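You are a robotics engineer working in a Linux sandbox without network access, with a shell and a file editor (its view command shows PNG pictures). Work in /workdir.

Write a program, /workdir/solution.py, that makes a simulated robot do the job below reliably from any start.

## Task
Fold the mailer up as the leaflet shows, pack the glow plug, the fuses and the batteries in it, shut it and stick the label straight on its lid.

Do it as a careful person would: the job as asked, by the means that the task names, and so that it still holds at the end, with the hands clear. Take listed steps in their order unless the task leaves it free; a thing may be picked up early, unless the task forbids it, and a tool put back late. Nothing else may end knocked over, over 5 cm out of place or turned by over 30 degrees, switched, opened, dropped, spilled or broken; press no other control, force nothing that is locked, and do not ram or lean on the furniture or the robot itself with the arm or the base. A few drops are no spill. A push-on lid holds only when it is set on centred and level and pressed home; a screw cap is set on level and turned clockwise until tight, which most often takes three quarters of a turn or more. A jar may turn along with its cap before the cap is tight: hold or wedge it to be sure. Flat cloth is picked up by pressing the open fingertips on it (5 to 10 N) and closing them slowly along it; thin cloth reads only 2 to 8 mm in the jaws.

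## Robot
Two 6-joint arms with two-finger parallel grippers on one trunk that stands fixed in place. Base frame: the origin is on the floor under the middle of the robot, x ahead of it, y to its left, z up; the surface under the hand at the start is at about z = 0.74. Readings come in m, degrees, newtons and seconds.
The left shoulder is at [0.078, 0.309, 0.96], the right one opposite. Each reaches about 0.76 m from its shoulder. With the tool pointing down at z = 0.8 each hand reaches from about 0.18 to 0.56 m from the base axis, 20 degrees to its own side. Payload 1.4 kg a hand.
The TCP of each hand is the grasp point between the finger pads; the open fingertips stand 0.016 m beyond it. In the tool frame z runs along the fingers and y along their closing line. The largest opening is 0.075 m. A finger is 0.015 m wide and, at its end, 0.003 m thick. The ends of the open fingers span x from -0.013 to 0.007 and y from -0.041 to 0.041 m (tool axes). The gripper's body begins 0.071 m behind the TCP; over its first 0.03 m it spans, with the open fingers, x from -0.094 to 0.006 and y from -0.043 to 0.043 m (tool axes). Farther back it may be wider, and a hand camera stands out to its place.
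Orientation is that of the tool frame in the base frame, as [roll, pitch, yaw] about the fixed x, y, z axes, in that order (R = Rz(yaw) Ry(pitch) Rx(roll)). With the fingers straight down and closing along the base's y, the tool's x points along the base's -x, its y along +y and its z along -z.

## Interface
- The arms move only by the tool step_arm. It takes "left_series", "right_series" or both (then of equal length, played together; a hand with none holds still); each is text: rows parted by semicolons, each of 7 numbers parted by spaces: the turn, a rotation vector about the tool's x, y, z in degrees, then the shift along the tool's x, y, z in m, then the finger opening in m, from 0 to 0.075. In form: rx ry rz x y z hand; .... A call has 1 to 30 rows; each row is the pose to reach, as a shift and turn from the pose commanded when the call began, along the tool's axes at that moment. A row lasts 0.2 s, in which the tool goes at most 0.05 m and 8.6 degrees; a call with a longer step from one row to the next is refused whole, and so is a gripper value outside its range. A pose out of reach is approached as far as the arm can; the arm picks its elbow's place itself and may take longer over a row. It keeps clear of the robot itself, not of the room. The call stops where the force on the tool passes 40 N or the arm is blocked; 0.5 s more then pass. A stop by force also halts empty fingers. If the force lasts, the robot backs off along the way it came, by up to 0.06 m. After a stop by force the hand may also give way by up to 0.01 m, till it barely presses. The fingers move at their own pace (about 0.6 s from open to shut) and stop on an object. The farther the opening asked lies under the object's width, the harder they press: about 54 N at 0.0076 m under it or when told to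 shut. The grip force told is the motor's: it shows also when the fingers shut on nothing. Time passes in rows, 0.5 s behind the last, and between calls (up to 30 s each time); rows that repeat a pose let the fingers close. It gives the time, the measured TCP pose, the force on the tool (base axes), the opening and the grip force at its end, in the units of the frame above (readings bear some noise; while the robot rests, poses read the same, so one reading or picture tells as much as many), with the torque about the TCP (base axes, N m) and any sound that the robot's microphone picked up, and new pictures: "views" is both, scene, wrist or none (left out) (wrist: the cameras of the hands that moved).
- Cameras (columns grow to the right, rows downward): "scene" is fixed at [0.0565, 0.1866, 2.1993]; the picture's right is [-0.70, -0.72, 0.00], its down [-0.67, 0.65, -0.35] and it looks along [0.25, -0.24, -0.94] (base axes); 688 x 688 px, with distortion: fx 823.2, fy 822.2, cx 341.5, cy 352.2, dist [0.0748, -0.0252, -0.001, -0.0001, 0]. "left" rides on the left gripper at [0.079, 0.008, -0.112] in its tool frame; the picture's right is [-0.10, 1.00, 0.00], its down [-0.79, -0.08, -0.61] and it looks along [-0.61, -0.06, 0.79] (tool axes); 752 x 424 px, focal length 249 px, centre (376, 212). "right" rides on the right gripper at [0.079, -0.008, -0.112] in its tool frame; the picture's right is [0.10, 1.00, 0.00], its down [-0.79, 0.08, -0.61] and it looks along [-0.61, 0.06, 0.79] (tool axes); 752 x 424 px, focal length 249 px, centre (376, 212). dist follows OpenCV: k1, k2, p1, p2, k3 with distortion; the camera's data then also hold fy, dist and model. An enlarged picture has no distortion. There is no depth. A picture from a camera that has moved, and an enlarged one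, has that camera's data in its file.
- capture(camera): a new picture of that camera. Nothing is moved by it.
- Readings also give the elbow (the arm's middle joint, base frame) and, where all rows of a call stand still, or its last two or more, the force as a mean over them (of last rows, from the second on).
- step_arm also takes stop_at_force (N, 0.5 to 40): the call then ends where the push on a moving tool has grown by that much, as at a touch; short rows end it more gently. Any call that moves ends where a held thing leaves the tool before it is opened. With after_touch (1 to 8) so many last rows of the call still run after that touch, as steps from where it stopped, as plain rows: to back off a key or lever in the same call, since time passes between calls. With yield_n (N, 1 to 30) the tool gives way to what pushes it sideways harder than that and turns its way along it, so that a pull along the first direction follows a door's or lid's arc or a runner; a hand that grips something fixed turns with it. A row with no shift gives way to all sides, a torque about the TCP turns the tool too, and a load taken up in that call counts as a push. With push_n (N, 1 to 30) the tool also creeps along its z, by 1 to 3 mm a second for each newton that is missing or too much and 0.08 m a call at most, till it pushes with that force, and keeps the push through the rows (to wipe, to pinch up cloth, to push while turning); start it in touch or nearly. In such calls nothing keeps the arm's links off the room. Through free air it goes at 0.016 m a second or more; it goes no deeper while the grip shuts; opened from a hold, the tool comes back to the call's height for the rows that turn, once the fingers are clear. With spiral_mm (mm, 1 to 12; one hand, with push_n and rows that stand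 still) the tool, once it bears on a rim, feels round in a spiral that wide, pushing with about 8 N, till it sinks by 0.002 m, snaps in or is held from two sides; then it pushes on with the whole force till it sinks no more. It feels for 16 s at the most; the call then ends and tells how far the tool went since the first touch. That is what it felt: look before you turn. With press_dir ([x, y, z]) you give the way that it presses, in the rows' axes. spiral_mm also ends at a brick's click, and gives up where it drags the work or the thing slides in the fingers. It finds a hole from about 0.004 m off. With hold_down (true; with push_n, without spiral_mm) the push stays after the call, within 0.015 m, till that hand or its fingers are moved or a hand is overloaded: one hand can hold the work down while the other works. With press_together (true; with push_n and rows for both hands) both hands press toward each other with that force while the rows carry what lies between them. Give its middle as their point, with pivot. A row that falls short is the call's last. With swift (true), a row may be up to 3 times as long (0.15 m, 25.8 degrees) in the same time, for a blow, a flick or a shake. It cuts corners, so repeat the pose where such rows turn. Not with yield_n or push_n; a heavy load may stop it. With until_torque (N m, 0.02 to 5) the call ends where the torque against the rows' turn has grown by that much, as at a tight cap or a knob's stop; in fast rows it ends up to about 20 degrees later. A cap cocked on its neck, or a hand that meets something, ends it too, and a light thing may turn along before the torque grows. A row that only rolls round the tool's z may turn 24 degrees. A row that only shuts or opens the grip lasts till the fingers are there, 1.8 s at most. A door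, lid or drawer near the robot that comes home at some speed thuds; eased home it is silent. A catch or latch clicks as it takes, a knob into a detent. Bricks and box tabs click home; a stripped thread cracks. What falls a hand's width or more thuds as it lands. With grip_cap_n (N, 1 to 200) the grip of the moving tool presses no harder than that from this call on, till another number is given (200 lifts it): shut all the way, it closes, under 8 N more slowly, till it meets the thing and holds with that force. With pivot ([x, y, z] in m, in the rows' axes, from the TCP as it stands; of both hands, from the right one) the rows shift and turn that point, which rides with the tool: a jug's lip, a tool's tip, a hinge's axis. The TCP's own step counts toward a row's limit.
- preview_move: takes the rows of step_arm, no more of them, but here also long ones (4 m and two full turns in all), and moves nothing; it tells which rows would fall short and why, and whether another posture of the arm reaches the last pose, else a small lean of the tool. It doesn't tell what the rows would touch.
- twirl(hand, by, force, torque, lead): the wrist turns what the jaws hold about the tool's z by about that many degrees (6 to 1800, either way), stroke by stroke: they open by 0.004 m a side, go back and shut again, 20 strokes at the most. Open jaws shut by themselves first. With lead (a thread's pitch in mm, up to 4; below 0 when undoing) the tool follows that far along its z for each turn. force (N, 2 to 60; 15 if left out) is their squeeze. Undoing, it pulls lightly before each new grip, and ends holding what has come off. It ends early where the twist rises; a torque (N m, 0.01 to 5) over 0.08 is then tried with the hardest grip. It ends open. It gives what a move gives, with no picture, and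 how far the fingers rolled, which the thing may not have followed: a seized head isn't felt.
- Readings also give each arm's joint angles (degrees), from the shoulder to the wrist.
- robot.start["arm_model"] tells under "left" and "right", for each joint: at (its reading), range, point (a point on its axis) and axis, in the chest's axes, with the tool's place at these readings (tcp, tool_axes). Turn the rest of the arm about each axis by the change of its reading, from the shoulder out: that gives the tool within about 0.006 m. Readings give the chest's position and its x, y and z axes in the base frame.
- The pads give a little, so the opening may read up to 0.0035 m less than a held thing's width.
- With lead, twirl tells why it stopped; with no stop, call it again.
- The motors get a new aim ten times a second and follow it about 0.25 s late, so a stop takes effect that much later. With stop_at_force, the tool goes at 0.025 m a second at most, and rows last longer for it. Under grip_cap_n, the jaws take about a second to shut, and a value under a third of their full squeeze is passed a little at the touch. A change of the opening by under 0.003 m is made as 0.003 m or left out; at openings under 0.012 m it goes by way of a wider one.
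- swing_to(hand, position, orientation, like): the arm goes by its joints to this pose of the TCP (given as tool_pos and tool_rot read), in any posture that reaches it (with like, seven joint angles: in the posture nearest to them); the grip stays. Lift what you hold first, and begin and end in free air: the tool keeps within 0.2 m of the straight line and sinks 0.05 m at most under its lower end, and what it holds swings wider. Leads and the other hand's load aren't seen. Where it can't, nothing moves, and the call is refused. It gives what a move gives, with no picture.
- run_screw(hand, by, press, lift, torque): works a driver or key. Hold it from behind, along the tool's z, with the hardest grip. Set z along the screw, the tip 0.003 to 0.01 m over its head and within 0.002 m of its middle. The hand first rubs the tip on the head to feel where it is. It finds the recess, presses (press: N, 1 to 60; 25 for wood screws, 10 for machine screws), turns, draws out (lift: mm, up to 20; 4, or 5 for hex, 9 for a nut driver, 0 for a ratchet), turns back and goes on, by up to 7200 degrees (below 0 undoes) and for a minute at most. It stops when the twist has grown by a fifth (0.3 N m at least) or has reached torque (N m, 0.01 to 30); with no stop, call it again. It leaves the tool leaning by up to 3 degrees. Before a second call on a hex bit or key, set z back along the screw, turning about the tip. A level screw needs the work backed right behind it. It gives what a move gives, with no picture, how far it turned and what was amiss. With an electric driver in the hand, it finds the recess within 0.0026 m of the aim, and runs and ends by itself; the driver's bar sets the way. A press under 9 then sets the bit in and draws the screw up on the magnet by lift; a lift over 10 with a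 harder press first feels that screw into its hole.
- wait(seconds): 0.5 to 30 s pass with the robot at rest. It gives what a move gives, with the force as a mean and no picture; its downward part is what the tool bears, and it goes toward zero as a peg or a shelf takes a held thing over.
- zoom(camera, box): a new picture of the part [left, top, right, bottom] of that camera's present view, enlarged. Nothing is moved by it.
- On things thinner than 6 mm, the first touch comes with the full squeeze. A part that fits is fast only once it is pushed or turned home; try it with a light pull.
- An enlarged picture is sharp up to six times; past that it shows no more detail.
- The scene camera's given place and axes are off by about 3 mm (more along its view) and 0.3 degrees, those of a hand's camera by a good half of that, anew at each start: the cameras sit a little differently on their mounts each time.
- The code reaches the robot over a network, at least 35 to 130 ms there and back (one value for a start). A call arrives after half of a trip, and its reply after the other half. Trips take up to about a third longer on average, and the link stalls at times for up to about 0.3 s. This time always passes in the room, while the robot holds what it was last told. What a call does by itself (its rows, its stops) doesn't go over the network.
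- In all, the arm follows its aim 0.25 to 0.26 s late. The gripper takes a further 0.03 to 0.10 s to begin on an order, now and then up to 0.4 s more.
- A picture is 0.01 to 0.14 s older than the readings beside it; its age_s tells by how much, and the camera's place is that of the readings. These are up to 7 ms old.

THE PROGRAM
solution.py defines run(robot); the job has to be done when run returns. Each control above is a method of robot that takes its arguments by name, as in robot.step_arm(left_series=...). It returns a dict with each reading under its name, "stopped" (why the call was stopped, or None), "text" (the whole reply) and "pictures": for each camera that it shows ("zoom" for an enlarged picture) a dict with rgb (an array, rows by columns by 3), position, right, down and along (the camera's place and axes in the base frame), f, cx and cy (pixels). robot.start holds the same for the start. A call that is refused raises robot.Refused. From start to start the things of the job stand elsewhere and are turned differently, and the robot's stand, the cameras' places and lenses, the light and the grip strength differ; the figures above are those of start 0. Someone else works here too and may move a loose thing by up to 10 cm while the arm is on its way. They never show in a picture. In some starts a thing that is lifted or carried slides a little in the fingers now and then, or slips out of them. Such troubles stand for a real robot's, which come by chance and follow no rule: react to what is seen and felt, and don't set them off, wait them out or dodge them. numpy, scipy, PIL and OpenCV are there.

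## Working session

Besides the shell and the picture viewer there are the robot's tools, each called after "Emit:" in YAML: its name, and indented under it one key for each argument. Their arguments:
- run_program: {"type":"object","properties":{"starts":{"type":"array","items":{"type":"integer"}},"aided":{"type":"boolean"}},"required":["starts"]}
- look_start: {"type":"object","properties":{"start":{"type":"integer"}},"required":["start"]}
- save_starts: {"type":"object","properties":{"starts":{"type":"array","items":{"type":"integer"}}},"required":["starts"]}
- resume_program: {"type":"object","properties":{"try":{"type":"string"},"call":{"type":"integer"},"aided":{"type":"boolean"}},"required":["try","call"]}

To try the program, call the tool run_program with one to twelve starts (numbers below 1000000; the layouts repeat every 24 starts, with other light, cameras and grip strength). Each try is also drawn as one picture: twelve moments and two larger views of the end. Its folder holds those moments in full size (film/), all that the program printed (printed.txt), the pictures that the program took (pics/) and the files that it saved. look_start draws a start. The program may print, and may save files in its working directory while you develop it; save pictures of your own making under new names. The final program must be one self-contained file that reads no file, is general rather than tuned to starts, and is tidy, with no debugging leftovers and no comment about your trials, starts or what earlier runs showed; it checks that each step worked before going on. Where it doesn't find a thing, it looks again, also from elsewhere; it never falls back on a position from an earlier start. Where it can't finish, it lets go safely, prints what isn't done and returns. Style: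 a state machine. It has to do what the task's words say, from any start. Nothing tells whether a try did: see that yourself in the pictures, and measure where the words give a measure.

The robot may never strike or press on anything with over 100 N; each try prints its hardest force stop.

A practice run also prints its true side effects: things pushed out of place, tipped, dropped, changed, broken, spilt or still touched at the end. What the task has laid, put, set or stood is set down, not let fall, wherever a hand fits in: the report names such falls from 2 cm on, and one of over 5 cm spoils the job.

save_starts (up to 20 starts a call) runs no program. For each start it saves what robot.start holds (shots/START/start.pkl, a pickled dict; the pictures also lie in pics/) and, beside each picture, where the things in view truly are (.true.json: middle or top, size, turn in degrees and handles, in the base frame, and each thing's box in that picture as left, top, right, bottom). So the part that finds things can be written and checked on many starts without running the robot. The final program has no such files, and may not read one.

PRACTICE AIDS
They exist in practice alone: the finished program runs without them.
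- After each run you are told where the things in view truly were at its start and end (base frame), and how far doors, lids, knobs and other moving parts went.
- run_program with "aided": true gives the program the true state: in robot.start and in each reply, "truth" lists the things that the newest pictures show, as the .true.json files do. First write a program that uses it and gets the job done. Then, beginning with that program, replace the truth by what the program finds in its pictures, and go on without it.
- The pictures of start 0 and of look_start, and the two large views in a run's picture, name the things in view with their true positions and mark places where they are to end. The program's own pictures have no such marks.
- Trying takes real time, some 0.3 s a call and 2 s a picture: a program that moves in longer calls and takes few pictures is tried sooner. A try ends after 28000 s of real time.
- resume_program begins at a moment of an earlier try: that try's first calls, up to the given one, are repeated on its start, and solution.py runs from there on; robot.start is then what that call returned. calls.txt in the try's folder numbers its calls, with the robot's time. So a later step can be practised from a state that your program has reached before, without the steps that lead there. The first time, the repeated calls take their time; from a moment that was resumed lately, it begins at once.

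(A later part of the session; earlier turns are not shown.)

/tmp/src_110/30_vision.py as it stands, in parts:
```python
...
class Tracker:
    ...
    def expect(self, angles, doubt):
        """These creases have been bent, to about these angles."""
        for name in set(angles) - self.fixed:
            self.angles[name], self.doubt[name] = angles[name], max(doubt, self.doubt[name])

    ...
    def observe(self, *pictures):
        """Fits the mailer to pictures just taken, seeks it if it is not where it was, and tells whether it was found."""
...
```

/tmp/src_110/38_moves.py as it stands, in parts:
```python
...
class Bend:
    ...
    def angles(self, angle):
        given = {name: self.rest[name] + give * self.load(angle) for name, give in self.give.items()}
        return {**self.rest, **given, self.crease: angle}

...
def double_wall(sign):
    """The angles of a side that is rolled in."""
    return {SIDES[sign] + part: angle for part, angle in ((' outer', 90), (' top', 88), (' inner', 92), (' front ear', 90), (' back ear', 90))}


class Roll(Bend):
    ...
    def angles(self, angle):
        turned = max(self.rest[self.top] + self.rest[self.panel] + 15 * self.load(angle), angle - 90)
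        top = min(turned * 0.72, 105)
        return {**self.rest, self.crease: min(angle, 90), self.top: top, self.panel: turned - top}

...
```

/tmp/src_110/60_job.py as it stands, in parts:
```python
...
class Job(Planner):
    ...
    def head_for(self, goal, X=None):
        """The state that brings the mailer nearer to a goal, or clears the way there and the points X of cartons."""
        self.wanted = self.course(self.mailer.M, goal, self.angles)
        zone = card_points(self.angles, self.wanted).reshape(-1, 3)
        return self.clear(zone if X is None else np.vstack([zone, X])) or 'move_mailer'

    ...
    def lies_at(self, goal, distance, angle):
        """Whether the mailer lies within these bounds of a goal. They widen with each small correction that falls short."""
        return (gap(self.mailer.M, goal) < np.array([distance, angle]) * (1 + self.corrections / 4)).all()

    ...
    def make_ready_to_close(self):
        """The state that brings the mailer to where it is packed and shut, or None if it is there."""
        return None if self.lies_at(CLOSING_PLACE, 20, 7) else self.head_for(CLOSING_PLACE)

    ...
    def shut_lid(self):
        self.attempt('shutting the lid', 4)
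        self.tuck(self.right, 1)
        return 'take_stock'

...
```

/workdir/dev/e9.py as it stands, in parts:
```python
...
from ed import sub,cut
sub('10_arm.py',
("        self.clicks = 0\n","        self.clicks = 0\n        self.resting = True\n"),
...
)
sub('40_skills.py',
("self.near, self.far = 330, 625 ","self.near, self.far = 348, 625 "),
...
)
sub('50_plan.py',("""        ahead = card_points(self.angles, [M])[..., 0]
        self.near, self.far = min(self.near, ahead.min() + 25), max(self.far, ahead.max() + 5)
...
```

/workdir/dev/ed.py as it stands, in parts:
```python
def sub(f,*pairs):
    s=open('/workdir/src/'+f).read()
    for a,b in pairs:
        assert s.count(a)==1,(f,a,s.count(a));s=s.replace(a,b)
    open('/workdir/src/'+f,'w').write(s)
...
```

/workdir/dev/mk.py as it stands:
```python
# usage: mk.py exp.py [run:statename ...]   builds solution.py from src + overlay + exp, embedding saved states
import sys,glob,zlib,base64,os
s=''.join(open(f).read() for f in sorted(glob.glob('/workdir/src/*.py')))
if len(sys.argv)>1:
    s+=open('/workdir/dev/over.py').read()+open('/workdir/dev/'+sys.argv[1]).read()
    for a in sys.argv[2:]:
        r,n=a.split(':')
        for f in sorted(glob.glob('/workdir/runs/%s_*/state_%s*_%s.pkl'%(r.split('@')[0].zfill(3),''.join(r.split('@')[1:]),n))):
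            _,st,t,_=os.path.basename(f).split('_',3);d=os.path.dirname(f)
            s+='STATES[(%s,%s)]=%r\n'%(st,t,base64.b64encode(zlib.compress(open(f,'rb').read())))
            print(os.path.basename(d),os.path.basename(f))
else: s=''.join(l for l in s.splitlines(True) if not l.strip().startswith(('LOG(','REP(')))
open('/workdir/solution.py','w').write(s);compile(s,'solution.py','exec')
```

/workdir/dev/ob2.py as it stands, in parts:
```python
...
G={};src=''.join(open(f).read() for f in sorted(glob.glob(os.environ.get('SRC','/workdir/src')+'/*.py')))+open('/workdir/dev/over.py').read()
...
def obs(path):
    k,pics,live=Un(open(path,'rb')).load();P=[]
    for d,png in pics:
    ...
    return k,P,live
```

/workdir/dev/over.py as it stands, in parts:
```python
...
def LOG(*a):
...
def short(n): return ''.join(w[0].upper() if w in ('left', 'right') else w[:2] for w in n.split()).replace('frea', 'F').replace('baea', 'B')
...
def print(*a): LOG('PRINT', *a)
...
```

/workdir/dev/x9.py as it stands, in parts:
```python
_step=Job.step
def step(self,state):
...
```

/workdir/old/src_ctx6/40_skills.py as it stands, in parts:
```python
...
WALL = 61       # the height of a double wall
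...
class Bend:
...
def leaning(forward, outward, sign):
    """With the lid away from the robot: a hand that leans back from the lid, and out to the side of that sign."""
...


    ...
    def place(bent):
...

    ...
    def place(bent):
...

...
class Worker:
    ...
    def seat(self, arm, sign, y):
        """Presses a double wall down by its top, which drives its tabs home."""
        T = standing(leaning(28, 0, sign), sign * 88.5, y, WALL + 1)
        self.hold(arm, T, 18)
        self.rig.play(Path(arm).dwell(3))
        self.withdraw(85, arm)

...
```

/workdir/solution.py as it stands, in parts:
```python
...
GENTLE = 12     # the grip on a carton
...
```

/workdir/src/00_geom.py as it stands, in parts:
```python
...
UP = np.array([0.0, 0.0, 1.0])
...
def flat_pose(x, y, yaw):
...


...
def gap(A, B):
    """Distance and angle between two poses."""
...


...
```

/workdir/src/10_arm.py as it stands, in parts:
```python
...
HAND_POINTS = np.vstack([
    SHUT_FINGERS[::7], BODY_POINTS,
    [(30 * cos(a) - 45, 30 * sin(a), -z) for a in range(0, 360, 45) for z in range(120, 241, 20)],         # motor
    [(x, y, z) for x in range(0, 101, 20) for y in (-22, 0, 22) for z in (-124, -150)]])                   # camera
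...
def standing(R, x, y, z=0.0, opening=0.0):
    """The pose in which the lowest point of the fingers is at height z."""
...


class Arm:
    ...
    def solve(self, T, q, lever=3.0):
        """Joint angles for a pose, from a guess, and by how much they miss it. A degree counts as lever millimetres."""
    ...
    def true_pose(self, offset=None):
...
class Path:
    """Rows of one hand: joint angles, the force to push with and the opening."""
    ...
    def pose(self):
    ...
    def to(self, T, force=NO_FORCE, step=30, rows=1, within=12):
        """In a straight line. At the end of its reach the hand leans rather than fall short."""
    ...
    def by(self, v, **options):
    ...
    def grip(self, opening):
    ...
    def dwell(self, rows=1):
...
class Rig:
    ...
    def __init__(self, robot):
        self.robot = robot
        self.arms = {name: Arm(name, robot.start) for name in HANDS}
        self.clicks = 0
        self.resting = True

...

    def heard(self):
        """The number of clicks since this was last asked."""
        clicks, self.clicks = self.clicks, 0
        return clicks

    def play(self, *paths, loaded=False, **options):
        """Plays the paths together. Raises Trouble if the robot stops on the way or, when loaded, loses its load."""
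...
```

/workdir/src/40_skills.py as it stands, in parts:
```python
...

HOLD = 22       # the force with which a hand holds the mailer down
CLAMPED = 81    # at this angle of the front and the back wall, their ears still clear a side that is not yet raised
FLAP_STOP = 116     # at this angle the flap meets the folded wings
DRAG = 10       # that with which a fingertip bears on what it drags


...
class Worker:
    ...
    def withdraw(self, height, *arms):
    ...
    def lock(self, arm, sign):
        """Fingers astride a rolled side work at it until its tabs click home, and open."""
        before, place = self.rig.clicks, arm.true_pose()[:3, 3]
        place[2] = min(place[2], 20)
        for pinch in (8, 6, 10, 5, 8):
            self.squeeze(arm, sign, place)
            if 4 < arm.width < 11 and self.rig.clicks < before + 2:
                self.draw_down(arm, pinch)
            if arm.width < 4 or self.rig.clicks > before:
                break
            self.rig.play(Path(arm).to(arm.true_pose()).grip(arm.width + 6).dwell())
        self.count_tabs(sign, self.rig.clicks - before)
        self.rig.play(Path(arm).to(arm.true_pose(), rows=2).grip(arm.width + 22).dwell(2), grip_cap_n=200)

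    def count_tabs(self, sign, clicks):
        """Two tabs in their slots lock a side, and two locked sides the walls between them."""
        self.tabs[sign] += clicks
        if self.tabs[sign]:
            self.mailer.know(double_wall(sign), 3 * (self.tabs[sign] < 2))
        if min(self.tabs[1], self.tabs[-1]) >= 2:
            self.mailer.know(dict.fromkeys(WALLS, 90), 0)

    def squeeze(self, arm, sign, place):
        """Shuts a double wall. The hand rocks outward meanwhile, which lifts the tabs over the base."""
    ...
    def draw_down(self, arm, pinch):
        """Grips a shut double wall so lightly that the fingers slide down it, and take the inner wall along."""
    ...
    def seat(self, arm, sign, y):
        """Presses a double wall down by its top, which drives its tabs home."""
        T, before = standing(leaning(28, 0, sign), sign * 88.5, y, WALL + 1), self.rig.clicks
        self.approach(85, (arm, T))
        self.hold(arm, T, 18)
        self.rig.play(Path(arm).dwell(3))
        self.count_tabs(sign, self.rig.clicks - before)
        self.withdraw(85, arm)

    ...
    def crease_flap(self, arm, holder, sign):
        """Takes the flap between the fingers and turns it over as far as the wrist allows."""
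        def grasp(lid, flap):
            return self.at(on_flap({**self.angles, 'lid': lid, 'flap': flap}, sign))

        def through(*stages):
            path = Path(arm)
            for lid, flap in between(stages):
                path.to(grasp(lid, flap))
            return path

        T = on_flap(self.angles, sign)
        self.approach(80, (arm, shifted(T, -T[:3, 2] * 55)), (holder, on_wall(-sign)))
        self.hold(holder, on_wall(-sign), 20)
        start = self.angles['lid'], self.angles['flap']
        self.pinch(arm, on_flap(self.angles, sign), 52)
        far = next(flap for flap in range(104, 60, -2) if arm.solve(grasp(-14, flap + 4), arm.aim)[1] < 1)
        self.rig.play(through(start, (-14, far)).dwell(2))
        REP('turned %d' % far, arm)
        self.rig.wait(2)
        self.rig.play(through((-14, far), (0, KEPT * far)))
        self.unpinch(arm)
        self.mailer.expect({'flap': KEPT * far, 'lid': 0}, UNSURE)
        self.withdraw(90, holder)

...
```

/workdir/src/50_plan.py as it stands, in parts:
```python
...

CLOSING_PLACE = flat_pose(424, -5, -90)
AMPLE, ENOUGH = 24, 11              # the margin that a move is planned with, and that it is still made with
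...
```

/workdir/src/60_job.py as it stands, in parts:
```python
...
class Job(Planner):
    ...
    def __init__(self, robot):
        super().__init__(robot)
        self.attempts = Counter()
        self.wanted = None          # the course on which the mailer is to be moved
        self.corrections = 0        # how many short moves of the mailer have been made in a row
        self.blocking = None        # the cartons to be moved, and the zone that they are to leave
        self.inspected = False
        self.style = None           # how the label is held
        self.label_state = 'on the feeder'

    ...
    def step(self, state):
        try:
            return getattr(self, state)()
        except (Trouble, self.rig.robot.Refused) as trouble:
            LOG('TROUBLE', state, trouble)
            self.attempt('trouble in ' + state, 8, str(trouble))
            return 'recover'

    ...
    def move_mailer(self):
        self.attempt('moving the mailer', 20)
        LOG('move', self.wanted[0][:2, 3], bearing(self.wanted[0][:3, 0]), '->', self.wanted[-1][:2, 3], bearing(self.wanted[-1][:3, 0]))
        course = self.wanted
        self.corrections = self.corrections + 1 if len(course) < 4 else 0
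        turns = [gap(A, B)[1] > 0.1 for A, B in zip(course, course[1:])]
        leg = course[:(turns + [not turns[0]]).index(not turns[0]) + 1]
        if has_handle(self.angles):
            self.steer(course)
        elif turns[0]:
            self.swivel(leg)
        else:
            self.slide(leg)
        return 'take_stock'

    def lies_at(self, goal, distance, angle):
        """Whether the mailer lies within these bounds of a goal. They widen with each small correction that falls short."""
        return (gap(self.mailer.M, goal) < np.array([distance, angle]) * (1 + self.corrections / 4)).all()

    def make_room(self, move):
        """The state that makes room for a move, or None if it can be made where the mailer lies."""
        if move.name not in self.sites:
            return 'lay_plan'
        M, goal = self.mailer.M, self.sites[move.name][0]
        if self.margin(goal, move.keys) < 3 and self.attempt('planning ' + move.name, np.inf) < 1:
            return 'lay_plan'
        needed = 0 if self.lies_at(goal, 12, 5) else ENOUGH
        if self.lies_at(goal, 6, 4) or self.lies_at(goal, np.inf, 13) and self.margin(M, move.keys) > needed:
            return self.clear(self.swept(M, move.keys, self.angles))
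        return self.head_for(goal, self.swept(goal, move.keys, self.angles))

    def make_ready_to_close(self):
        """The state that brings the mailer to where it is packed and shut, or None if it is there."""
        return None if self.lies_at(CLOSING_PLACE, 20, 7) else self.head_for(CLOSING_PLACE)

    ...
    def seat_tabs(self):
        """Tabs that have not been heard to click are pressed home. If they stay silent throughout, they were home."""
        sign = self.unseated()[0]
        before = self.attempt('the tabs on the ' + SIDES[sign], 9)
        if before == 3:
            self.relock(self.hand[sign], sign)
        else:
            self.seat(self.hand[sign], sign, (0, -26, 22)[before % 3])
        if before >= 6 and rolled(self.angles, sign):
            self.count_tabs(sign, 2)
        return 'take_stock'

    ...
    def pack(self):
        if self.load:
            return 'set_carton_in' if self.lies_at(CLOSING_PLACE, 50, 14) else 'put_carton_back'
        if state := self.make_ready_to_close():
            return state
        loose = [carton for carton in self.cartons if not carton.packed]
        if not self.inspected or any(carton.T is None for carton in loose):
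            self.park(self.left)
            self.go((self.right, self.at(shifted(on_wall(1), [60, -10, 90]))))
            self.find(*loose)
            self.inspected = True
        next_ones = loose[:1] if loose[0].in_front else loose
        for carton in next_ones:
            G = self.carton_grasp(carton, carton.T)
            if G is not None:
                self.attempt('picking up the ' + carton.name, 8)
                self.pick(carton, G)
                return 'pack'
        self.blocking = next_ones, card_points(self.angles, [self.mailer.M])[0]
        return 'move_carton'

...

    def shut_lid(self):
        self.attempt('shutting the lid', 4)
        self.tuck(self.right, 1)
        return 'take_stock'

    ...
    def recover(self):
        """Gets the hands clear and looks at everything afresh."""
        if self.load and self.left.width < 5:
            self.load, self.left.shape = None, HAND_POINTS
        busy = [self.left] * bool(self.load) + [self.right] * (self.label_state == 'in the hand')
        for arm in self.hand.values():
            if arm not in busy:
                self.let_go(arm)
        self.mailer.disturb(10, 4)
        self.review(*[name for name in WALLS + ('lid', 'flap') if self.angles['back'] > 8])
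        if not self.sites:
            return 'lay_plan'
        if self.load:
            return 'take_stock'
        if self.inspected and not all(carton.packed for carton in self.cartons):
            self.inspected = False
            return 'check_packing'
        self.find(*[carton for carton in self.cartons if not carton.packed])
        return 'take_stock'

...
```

```bash
cd /workdir; grep -c . runs/110_start111/calls.txt; grep -n "zoom" runs/110_start111/calls.txt | sed -n 14,24p | tr '\n' ' ';  ls runs/110_start111/pics | grep zoom.png | sort -n | sed -n 14,24p | tr '\n' ' '
```

```text
1066
295:295 422.2 s zoom 315:315 453.9 s zoom 335:335 483.6 s zoom 358:358 517.3 s zoom 378:378 547.8 s zoom 398:398 573.6 s zoom 414:414 597.1 s zoom 434:434 627.9 s zoom 454:454 657.1 s zoom 471:471 684.0 s zoom 504:504 741.7 s zoom 334_zoom.png 356_zoom.png 377_zoom.png 401_zoom.png 422_zoom.png 443_zoom.png 460_zoom.png 481_zoom.png 502_zoom.png 519_zoom.png 554_zoom.png 
```

```bash
cd /workdir; ls runs/110_start111/pics | grep png | grep -E "^(5[2-6])[0-9]_" | tr '\n' ' '; python3 - <<'E'
import cv2,numpy as np,glob
p='runs/110_start111/pics/'
a=cv2.imread(p+'554_zoom.png'); 
fs=sorted(f for f in glob.glob(p+'54*_*.png') if 'zoom' not in f)[-2:]
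print(fs)
b,c=[cv2.resize(cv2.imread(f),(532,300)) for f in fs]
a=cv2.resize(a,(600,600))
cv2.imwrite('dev/a.png',np.hstack([a,np.vstack([b,c])]))
E
```

```text
523_left.png 524_right.png 527_left.png 528_right.png 531_left.png 532_right.png 535_left.png 536_right.png 542_left.png 543_right.png 554_zoom.png 566_left.png 567_right.png 568_scene.png 569_left.png ['runs/110_start111/pics/542_left.png', 'runs/110_start111/pics/543_right.png']
```

View /workdir/dev/a.png

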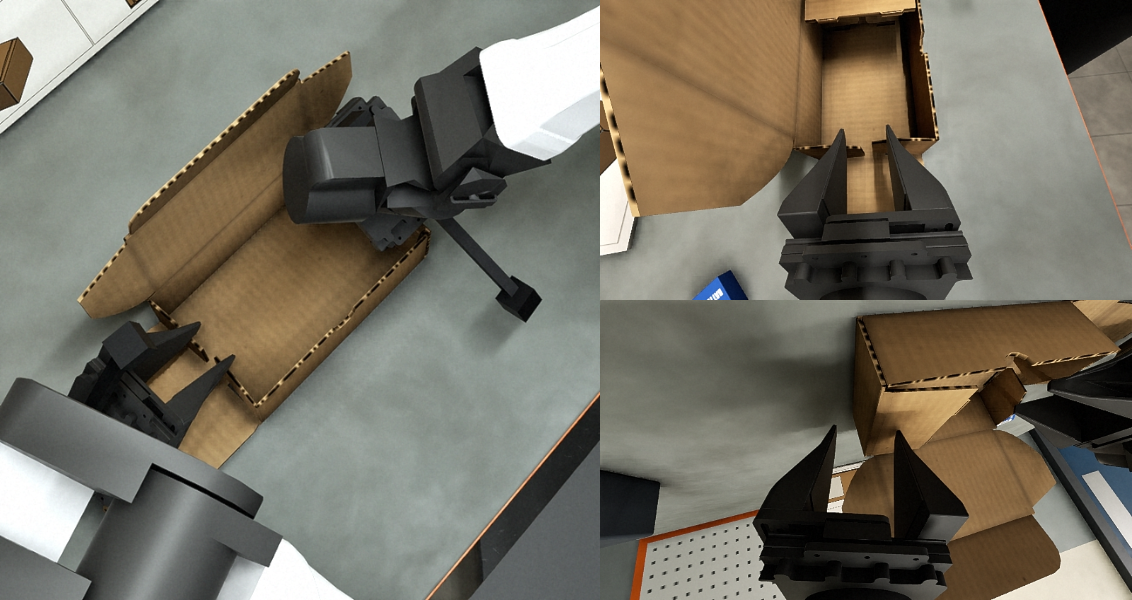

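```bash
cd /workdir; cat dev/ob2.py; cat > /tmp/t2.py <<'E'
import sys,builtins
sys.path.insert(0,'dev')
from ob2 import *
r=obs('runs/110_start111/obs/050.pkl')
print([type(x) for x in r])
E
python3 /tmp/t2.py 2>&1 | tail -5; ls runs/110_start111/fit | head -3
```

```text
# obs(path) -> tracker, pictures, live truth, with the present src
import glob,io,pickle,os,sys,time,numpy as np,cv2
G={};src=''.join(open(f).read() for f in sorted(glob.glob(os.environ.get('SRC','/workdir/src')+'/*.py')))+open('/workdir/dev/over.py').read()
exec(compile(src,'all','exec'),G);DEV=G['DEV'];DEV.robot=None;DEV.log=open('/dev/null','w')
globals().update({k:v for k,v in G.items() if k not in('print','__builtins__')})
def obs(path):
    k,pics,live=Un(open(path,'rb')).load();P=[]
    for d,png in pics:
        T=d['pose'];data=dict(rgb=cv2.imdecode(png,1),f=d['focal'][0],fy=d['focal'][1],cx=d['centre'][0]+.5,cy=d['centre'][1]+.5,dist=d['distortion'],position=(T[:3,3]+UP*740)/1000,right=T[:3,0],down=T[:3,1],along=T[:3,2])
        P.append(Picture(data,d['camera'],*([k.rig.arms.get(d['camera'])] if 'hand_parts' in G else [])))
    return k,P,live
[<class 'Tracker'>, <class 'list'>, <class 'dict'>]
001.jpg
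002.jpg
003.jpg
```

```bash
cd /workdir; cat > /tmp/t2.py <<'E'
import sys,builtins
sys.path.insert(0,'dev')
import ob2
from ob2 import *
k,P,live=obs('runs/110_start111/obs/050.pkl')
print({short(n):(round(v),round(k.doubt[n])) for n,v in k.angles.items()})
E0=ob2.G['EdgeFit']
class E1(E0):
    def __init__(s,*a):
        super().__init__(*a); print([round(a[2]['right '+p]) for p in ('outer','top','inner')],[round(s.angles['right '+p]) for p in ('outer','top','inner')],round(s.angles['front']),round(s.angles['back']),round(s.merit),s.matched,s.missed,s.astray)
ob2.G['EdgeFit']=E1
k.observe(*P)
print({short(n):(round(v),round(k.doubt[n])) for n,v in k.angles.items()})
E
python3 /tmp/t2.py 2>&1 | cut -c1-250 | awk 'NR<5 || NR>40'
```

```text
{'fr': (90, 10), 'ba': (90, 10), 'li': (-2, 10), 'fl': (16, 10), 'RF': (89, 5), 'RB': (91, 5), 'Rou': (57, 10), 'Rto': (50, 10), 'Rin': (62, 10), 'Rwi': (-1, 3), 'LF': (94, 3), 'LB': (91, 3), 'Lou': (-2, 4), 'Lto': (12, 6), 'Lin': (0, 6), 'Lwi': (0, 
[57, 50, 62] [56, 49, 61] 84 84 788 905 114 ['right inner']
[57, 50, 62] [59, 54, 66] 85 84 764 873 107 ['right inner']
[57, 50, 62] [56, 49, 60] 84 84 795 909 112 ['right inner']
[55, 50, 60] [55, 50, 60] 82 87 473 644 170 ['flap', 'right inner']
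[55, 50, 60] [54, 51, 62] 83 87 398 605 206 ['lid', 'flap', 'right inner', 'left wing']
[55, 50, 60] [54, 52, 62] 83 86 323 549 225 ['lid', 'flap', 'right inner', 'right wing', 'left wing']
[55, 50, 60] [55, 50, 60] 82 83 803 922 114 ['right inner']
[55, 50, 60] [55, 50, 60] 82 84 805 921 114 ['right inner']
[55, 50, 60] [55, 50, 60] 83 84 801 917 113 ['right inner']
[55, 50, 60] [55, 50, 60] 83 84 790 913 118 ['right inner']
[55, 50, 60] [55, 50, 60] 83 84 691 904 211 ['flap', 'right inner']
[55, 50, 60] [55, 50, 60] 83 84 687 904 215 ['flap', 'right inner']
[55, 50, 60] [55, 50, 60] 84 84 706 817 109 ['right inner']
[55, 50, 60] [55, 50, 60] 83 84 692 875 181 ['flap', 'right inner']
[55, 50, 60] [55, 51, 61] 84 84 579 795 215 ['flap', 'right inner']
[55, 50, 60] [55, 51, 60] 84 84 600 802 200 ['flap', 'right inner']
[55, 50, 60] [55, 51, 60] 84 84 612 810 196 ['flap', 'right inner']
[0, 14, 0] [0, 14, 0] 83 84 637 834 196 ['right outer', 'right inner']
[18, 16, 4] [18, 16, 4] 83 84 635 833 197 ['right outer', 'right inner']
[35, 20, 8] [35, 19, 7] 83 84 751 882 130 ['right outer', 'right inner']
[52, 22, 10] [52, 21, 9] 82 84 715 822 105 ['right inner']
[52, 38, 40] [48, 41, 42] 81 84 741 870 127 ['right inner']
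[72, 45, 50] [75, 43, 48] 84 84 776 876 98 ['right inner']
[90, 50, 50] [90, 53, 49] 82 84 833 907 72 ['right inner']
[90, 84, 96] [88, 83, 98] 84 84 808 879 70 ['right top']
{'fr': (84, 4), 'ba': (84, 5), 'li': (-2, 7), 'fl': (18, 8), 'RF': (88, 5), 'RB': (91, 5), 'Rou': (55, 5), 'Rto': (50, 10), 'Rin': (60, 10), 'Rwi': (2, 3), 'LF': (94, 3), 'LB': (90, 3), 'Lou': (-1, 4), 'Lto': (11, 6), 'Lin': (-1, 6), 'Lwi': (0, 0)}
```

View /workdir/runs/110_start111/fit/050.jpg

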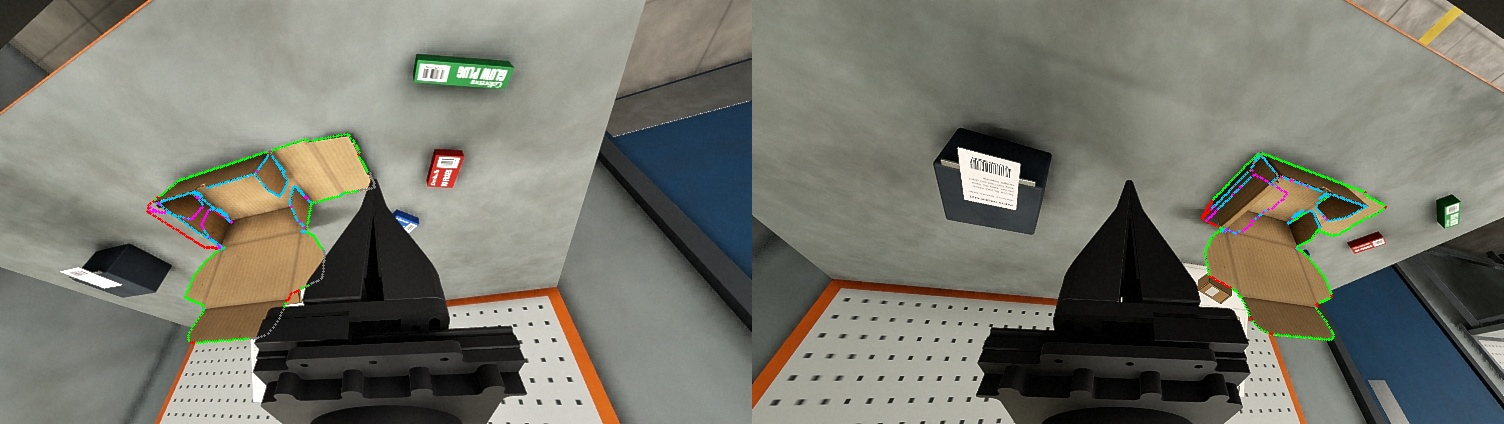

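```bash
cd /workdir; cat > /tmp/e2.py <<'E'
import sys; sys.path.insert(0,'dev')
from ed import sub,cut
sub('10_arm.py',('''    def heard(self):
        """The number of clicks since this was last asked."""
        clicks, self.clicks = self.clicks, 0
        return clicks

''',''),("        self.clicks = 0\n","        self.clicks = 0     # those heard and not yet accounted for\n"))
sub('40_skills.py',
('''        before, place = self.rig.clicks, arm.true_pose()[:3, 3]
        place[2] = min(place[2], 20)
        for pinch in (8, 6, 10, 5, 8):
            self.squeeze(arm, sign, place)
            if 4 < arm.width < 11 and self.rig.clicks < before + 2:
                self.draw_down(arm, pinch)
            if arm.width < 4 or self.rig.clicks > before:
                break
            self.rig.play(Path(arm).to(arm.true_pose()).grip(arm.width + 6).dwell())
        self.count_tabs(sign, self.rig.clicks - before)
''','''        place = np.minimum(arm.true_pose()[:3, 3], [np.inf, np.inf, 20])
        for pinch in (8, 6, 10, 5, 8):
            self.squeeze(arm, sign, place)
            if 4 < arm.width < 11:
                self.mailer.expect(double_wall(sign), 0)
                if self.tabs[sign] + self.rig.clicks < 2:
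                    self.draw_down(arm, pinch)
            if arm.width < 4 or self.rig.clicks:
                break
            path = Path(arm).to(arm.true_pose()).grip(arm.width + 6).dwell()
            self.rig.play(path.by(UP * (20 - path.pose[2, 3]), step=5).dwell() if path.pose[2, 3] > 27 else path)
        self.count_tabs(sign)
'''),
('''    def count_tabs(self, sign, clicks):
        """Two tabs in their slots lock a side, and two locked sides the walls between them."""
        self.tabs[sign] += clicks
''','''    def count_tabs(self, sign):
        """Puts the clicks down to a side's tabs. Two of them lock it, and two locked sides the walls between them."""
        self.tabs[sign] += self.rig.clicks
        self.rig.clicks = 0
'''),
('''        T, before = standing(leaning(28, 0, sign), sign * 88.5, y, WALL + 1), self.rig.clicks
''','''        T = standing(leaning(28, 0, sign), sign * 88.5, y, WALL + 1)
'''),
("self.count_tabs(sign, self.rig.clicks - before)\n        self.withdraw(85","self.count_tabs(sign)\n        self.withdraw(85"),
('''        far = next(flap for flap in range(104, 60, -2) if arm.solve(grasp(-14, flap + 4), arm.aim)[1] < 1)
''','''        far = next((flap for flap in range(104, 60, -2) if arm.solve(grasp(-14, flap + 4), arm.aim)[1] < 1), 60)
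'''),
("FLAP_STOP = 116     # at this angle the flap meets the folded wings\nDRAG = 10       # that with which a fingertip bears on what it drags\n",""),
('''HOLD = 22       # the force with which a hand holds the mailer down
CLAMPED = 81    # at this angle of the front and the back wall, their ears still clear a side that is not yet raised
''','''HOLD = 22           # the force with which a hand holds the mailer down
DRAG = 10           # that with which a fingertip bears on what it drags
CLAMPED = 81        # at this angle of the front and the back wall, their ears still clear a side that is not yet raised
FLAP_STOP = 116     # at this angle the flap meets the folded wings
'''))
sub('50_plan.py',("flat_pose(424, -5, -90)","flat_pose(420, -10, -90)"))
sub('60_job.py',
("        self.corrections = 0        # how many short moves of the mailer have been made in a row\n","        self.leeway = 1             # scales how far the mailer may lie from where it is wanted\n"),
('''        except (Trouble, self.rig.robot.Refused) as trouble:
            LOG('TROUBLE', state, trouble)
''','''        except (Trouble, ValueError, self.rig.robot.Refused) as trouble:
            LOG('TROUBLE', state, repr(trouble), __import__('traceback').format_exc() if isinstance(trouble, ValueError) else '')
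            self.leeway = 0.4 if isinstance(trouble, OutOfReach) else self.leeway
'''),
('''        self.corrections = self.corrections + 1 if len(course) < 4 else 0
''','''        self.leeway = max(self.leeway, 1) + 0.25 if len(course) < 4 else 1
        if len(course) < 2:
            return 'take_stock'
'''),
('''They widen with each small correction that falls short."""
        return (gap(self.mailer.M, goal) < np.array([distance, angle]) * (1 + self.corrections / 4)).all()''',
'''Small corrections widen them, and a lack of reach narrows them."""
        return (gap(self.mailer.M, goal) < np.array([distance, angle]) * self.leeway).all()'''),
("else ENOUGH\n","else ENOUGH / min(self.leeway, 1)\n"),
("        return None if self.lies_at(CLOSING_PLACE, 20, 7) else self.head_for(CLOSING_PLACE)","        return None if self.lies_at(CLOSING_PLACE, 20, 7) or self.angles['lid'] > 25 else self.head_for(CLOSING_PLACE)"),
("(0, -26, 22)[before % 3]","(0, -26, 10)[before % 3]"),
("            self.count_tabs(sign, 2)\n","            self.tabs[sign] = 2\n            self.count_tabs(sign)\n"),
('''    def shut_lid(self):
''','''    def shut_lid(self):
        if state := self.make_ready_to_close():
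            return state
'''),
('''        if self.load and self.left.width < 5:
            self.load, self.left.shape = None, HAND_POINTS
''','''        if self.load:
            self.rig.play(Path(self.left).grip(0).dwell(5), grip_cap_n=GENTLE)
            if self.left.width < 5:
                self.load, self.left.shape = None, HAND_POINTS
'''))
E
python3 /tmp/e2.py && grep -n "corrections" -r dev/*.py src | head; grep -n "def begin" -A22 dev/over.py | cut -c1-220
```

```text
src/60_job.py:137:        """Whether the mailer lies within these bounds of a goal. Small corrections widen them, and a lack of reach narrows them."""
140:def begin(robot, make):
141-    """returns (worker, name of the saved state or None)"""
142-    DEV.robot = Proxy(robot)
143-    if DEV.t > 0.5:
144-        key = min((k for k in STATES if k[0] == start_number()), key=lambda k: abs(k[1] - DEV.t * 10))
145-        name, DEV.worker, DEV.n, DEV.k, sc, tr = Un(io.BytesIO(zlib.decompress(base64.b64decode(STATES[key])))).load()
146-        DEV.scene = Picture.__new__(Picture); DEV.scene.__dict__ = sc; DEV.truth = {**tr, **DEV.truth}; LOG('resumed', key, name)
147-        for k, v in dict(front_enough=70, wings_enough=86, stretch=(22, 22)).items(): DEV.worker.__dict__.setdefault(k, v)
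148-        DEV.worker.rig.__dict__.setdefault('clicks', 0); DEV.worker.rig.resting = True; w = DEV.worker
149-        if not hasattr(w, 'things'): w.cartons, w.label = goods(), Label(); w.things = w.cartons + [w.label]
150-        for a in w.rig.arms.values(): a.__dict__.setdefault('shape', HAND_POINTS); a.low[2] = 34
151-        return DEV.worker, name
152-    DEV.worker = make(DEV.robot)
153-    return DEV.worker, None
154-def print(*a): LOG('PRINT', *a)
155-def run(robot):
156-    try: experiment(robot)
157-    except Exception: LOG('TRACE', [(f.name, f.lineno) for f in traceback.extract_tb(__import__('sys').exc_info()[2])], traceback.format_exc().strip().split('\n')[-1])
```

```bash
cd /workdir; sed -i 's/stretch=(22, 22))/leeway=1)/' dev/over.py; sed -i "s/DEV.worker.rig.__dict__.setdefault('clicks', 0);/DEV.worker.rig.clicks = 0;/" dev/over.py; ls runs/110_start113/*.pkl | sort -t_ -k4 -n | tail -30 | xargs -n1 basename | tr '\n' ' '; python3 dev/mk.py x9.py 110@113:take_stock703 && echo built
```

```text
state_113_2511_take_stock162.pkl state_113_2816_take_stock182.pkl state_113_3204_take_stock207.pkl state_113_3523_take_stock228.pkl state_113_3819_take_stock247.pkl state_113_4133_take_stock268.pkl state_113_4444_take_stock289.pkl state_113_4681_take_stock306.pkl state_113_5018_take_stock327.pkl state_113_5758_take_stock373.pkl state_113_6024_take_stock390.pkl state_113_6662_take_stock439.pkl state_113_6944_take_stock459.pkl state_113_7272_pack482.pkl state_113_7503_check_packing500.pkl state_113_7681_check_packing516.pkl state_113_7721_take_stock524.pkl state_113_7953_pack539.pkl state_113_8221_check_packing558.pkl state_113_8282_take_stock565.pkl state_113_8550_pack585.pkl state_113_8759_check_packing598.pkl state_113_8821_take_stock605.pkl state_113_9319_take_stock641.pkl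 state_113_9843_take_stock678.pkl state_113_10237_take_stock703.pkl state_113_10393_take_stock712.pkl state_113_10521_take_stock722.pkl state_113_10649_take_stock732.pkl state_113_10778_take_stock742.pkl 110_start113 state_113_10237_take_stock703.pkl
built
```

Emit:
resume_program:
  try: "110_start113"
  call: 703
  aided: true

```text
start 113: the program ran to its end; ended at 1185 s after 116 calls; force stops 0; side effects: none; picture: runs/111_start113/film.png
truly, at the start (base frame, m): mailer middle [0.44, 0.1, 0.741], turned 34.0 degrees; glow plug middle [0.41, 0.392, 0.749], turned -175.0 degrees; mailer inside top [0.438, 0.104, 0.743], turned 34.0 degrees; fuses middle [0.553, 0.447, 0.748], turned -180.0 degrees; batteries middle [0.413, 0.481, 0.748], turned 6.0 degrees; label middle [0.59, -0.283, 0.815], turned -59.0 degrees; mailer left inner wall middle [0.285, -0.004, 0.741], turned to 0.0 degrees (shut 90.0, open 0.0); mailer left wall top middle [0.312, 0.014, 0.741], turned to 0.0 degrees (shut 90.0, open 0.0); mailer left outer wall middle [0.338, 0.032, 0.741], turned to -0.0 degrees (shut 90.0, open 0.0); mailer left back ear middle [0.298, 0.106, 0.741], turned to 0.0 degrees (shut 90.0, open 0.0); mailer tuck flap middle [0.3, 0.307, 0.741], turned to -0.0 degrees (shut 90.0, open 0.0); mailer left front ear middle [0.392, -0.034, 0.741], turned to -0.0 degrees (shut 90.0, open 0.0); mailer lid middle [0.345, 0.241, 0.741], turned to -0.0 degrees (shut 90.0, open 0.0); mailer right lid wing middle [0.43, 0.299, 0.741], turned to 0.0 degrees (shut 90.0, open 0.0); mailer left lid wing middle [0.259, 0.184, 0.741], turned to 0.0 degrees (shut 90.0, open 0.0); mailer back wall middle [0.392, 0.171, 0.741], turned to -0.0 degrees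 (shut 90.0, open 0.0)
truly, at the end (base frame, m): mailer middle [0.421, -0.106, 0.741], turned -95.0 degrees; label middle [0.421, -0.102, 0.8], turned -97.0 degrees; mailer right wall top middle [0.413, -0.196, 0.8], turned to 81.1 degrees (shut 90.0, open 0.0); mailer left wall top middle [0.43, -0.016, 0.799], turned to 93.8 degrees (shut 90.0, open 0.0); mailer right outer wall middle [0.413, -0.199, 0.771], turned to 89.6 degrees (shut 90.0, open 0.0); mailer left outer wall middle [0.43, -0.013, 0.771], turned to 89.5 degrees (shut 90.0, open 0.0); mailer right inner wall middle [0.413, -0.192, 0.772], turned to 98.1 degrees (shut 90.0, open 0.0); mailer left inner wall middle [0.43, -0.02, 0.771], turned to 85.5 degrees (shut 90.0, open 0.0); mailer left lid wing middle [0.429, -0.028, 0.776], turned to 100.1 degrees (shut 90.0, open 0.0); mailer front wall middle [0.365, -0.1, 0.77], turned to 89.4 degrees (shut 90.0, open 0.0); mailer lid middle [0.422, -0.106, 0.797], turned to 91.5 degrees (shut 90.0, open 0.0); mailer back wall middle [0.477, -0.111, 0.771], turned to 90.9 degrees (shut 90.0, open 0.0); label feeder middle [0.625, -0.262, 0.777], turned -59.0 degrees
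truly, parts that move: mailer left inner wall turns from 90 (shut) to 0 (open) degrees: 0 at the start, -1.6 to 104.2 on the way, 85.5 at the end; mailer left wall top turns from 90 (shut) to 0 (open) degrees: 0 at the start, 0 to 99 on the way, 93.8 at the end; mailer left outer wall turns from 90 (shut) to 0 (open) degrees: -0 at the start, -0 to 90.5 on the way, 89.5 at the end; mailer left back ear turns from 90 (shut) to 0 (open) degrees: 0 at the start, 0 to 142.6 on the way, 89.5 at the end; mailer tuck flap turns from 90 (shut) to 0 (open) degrees: -0 at the start, -0 to 113.7 on the way, 88 at the end; mailer left front ear turns from 90 (shut) to 0 (open) degrees: -0 at the start, -6.8 to 168.9 on the way, 89.5 at the end; mailer lid turns from 90 (shut) to 0 (open) degrees: -0 at the start, -9.3 to 91.5 on the way, 91.5 at the end; mailer right lid wing turns from 90 (shut) to 0 (open) degrees: 0 at the start, 0 to 169.2 on the way, 97.3 at the end
```

```bash
cd /workdir; cp -r src /tmp/src_111; python3 dev/mk.py x9.py && echo built; cat dev/ov.sh
```

```text
built
#!/bin/bash
# state overview: dev/ov.sh RUN START...
r=$1; shift
for s in "$@"; do echo; echo "== $s"; grep -E "TROUBLE|PRINT Stopped|^ *[0-9.]+ -- " runs/$(printf %03d $r)_start$s/log.txt | awk '{ if ($2=="--") { if ($3!=last) {if (n>1) printf "x%d", n; printf " %d:%s", $1, $3; n=1} else n++; last=$3 } else {if (n>1) printf "x%d", n; n=0; last=""; print "\n   ", substr($0,1,170)} } END {if (n>1) printf "x%d", n}'; done; echo
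```

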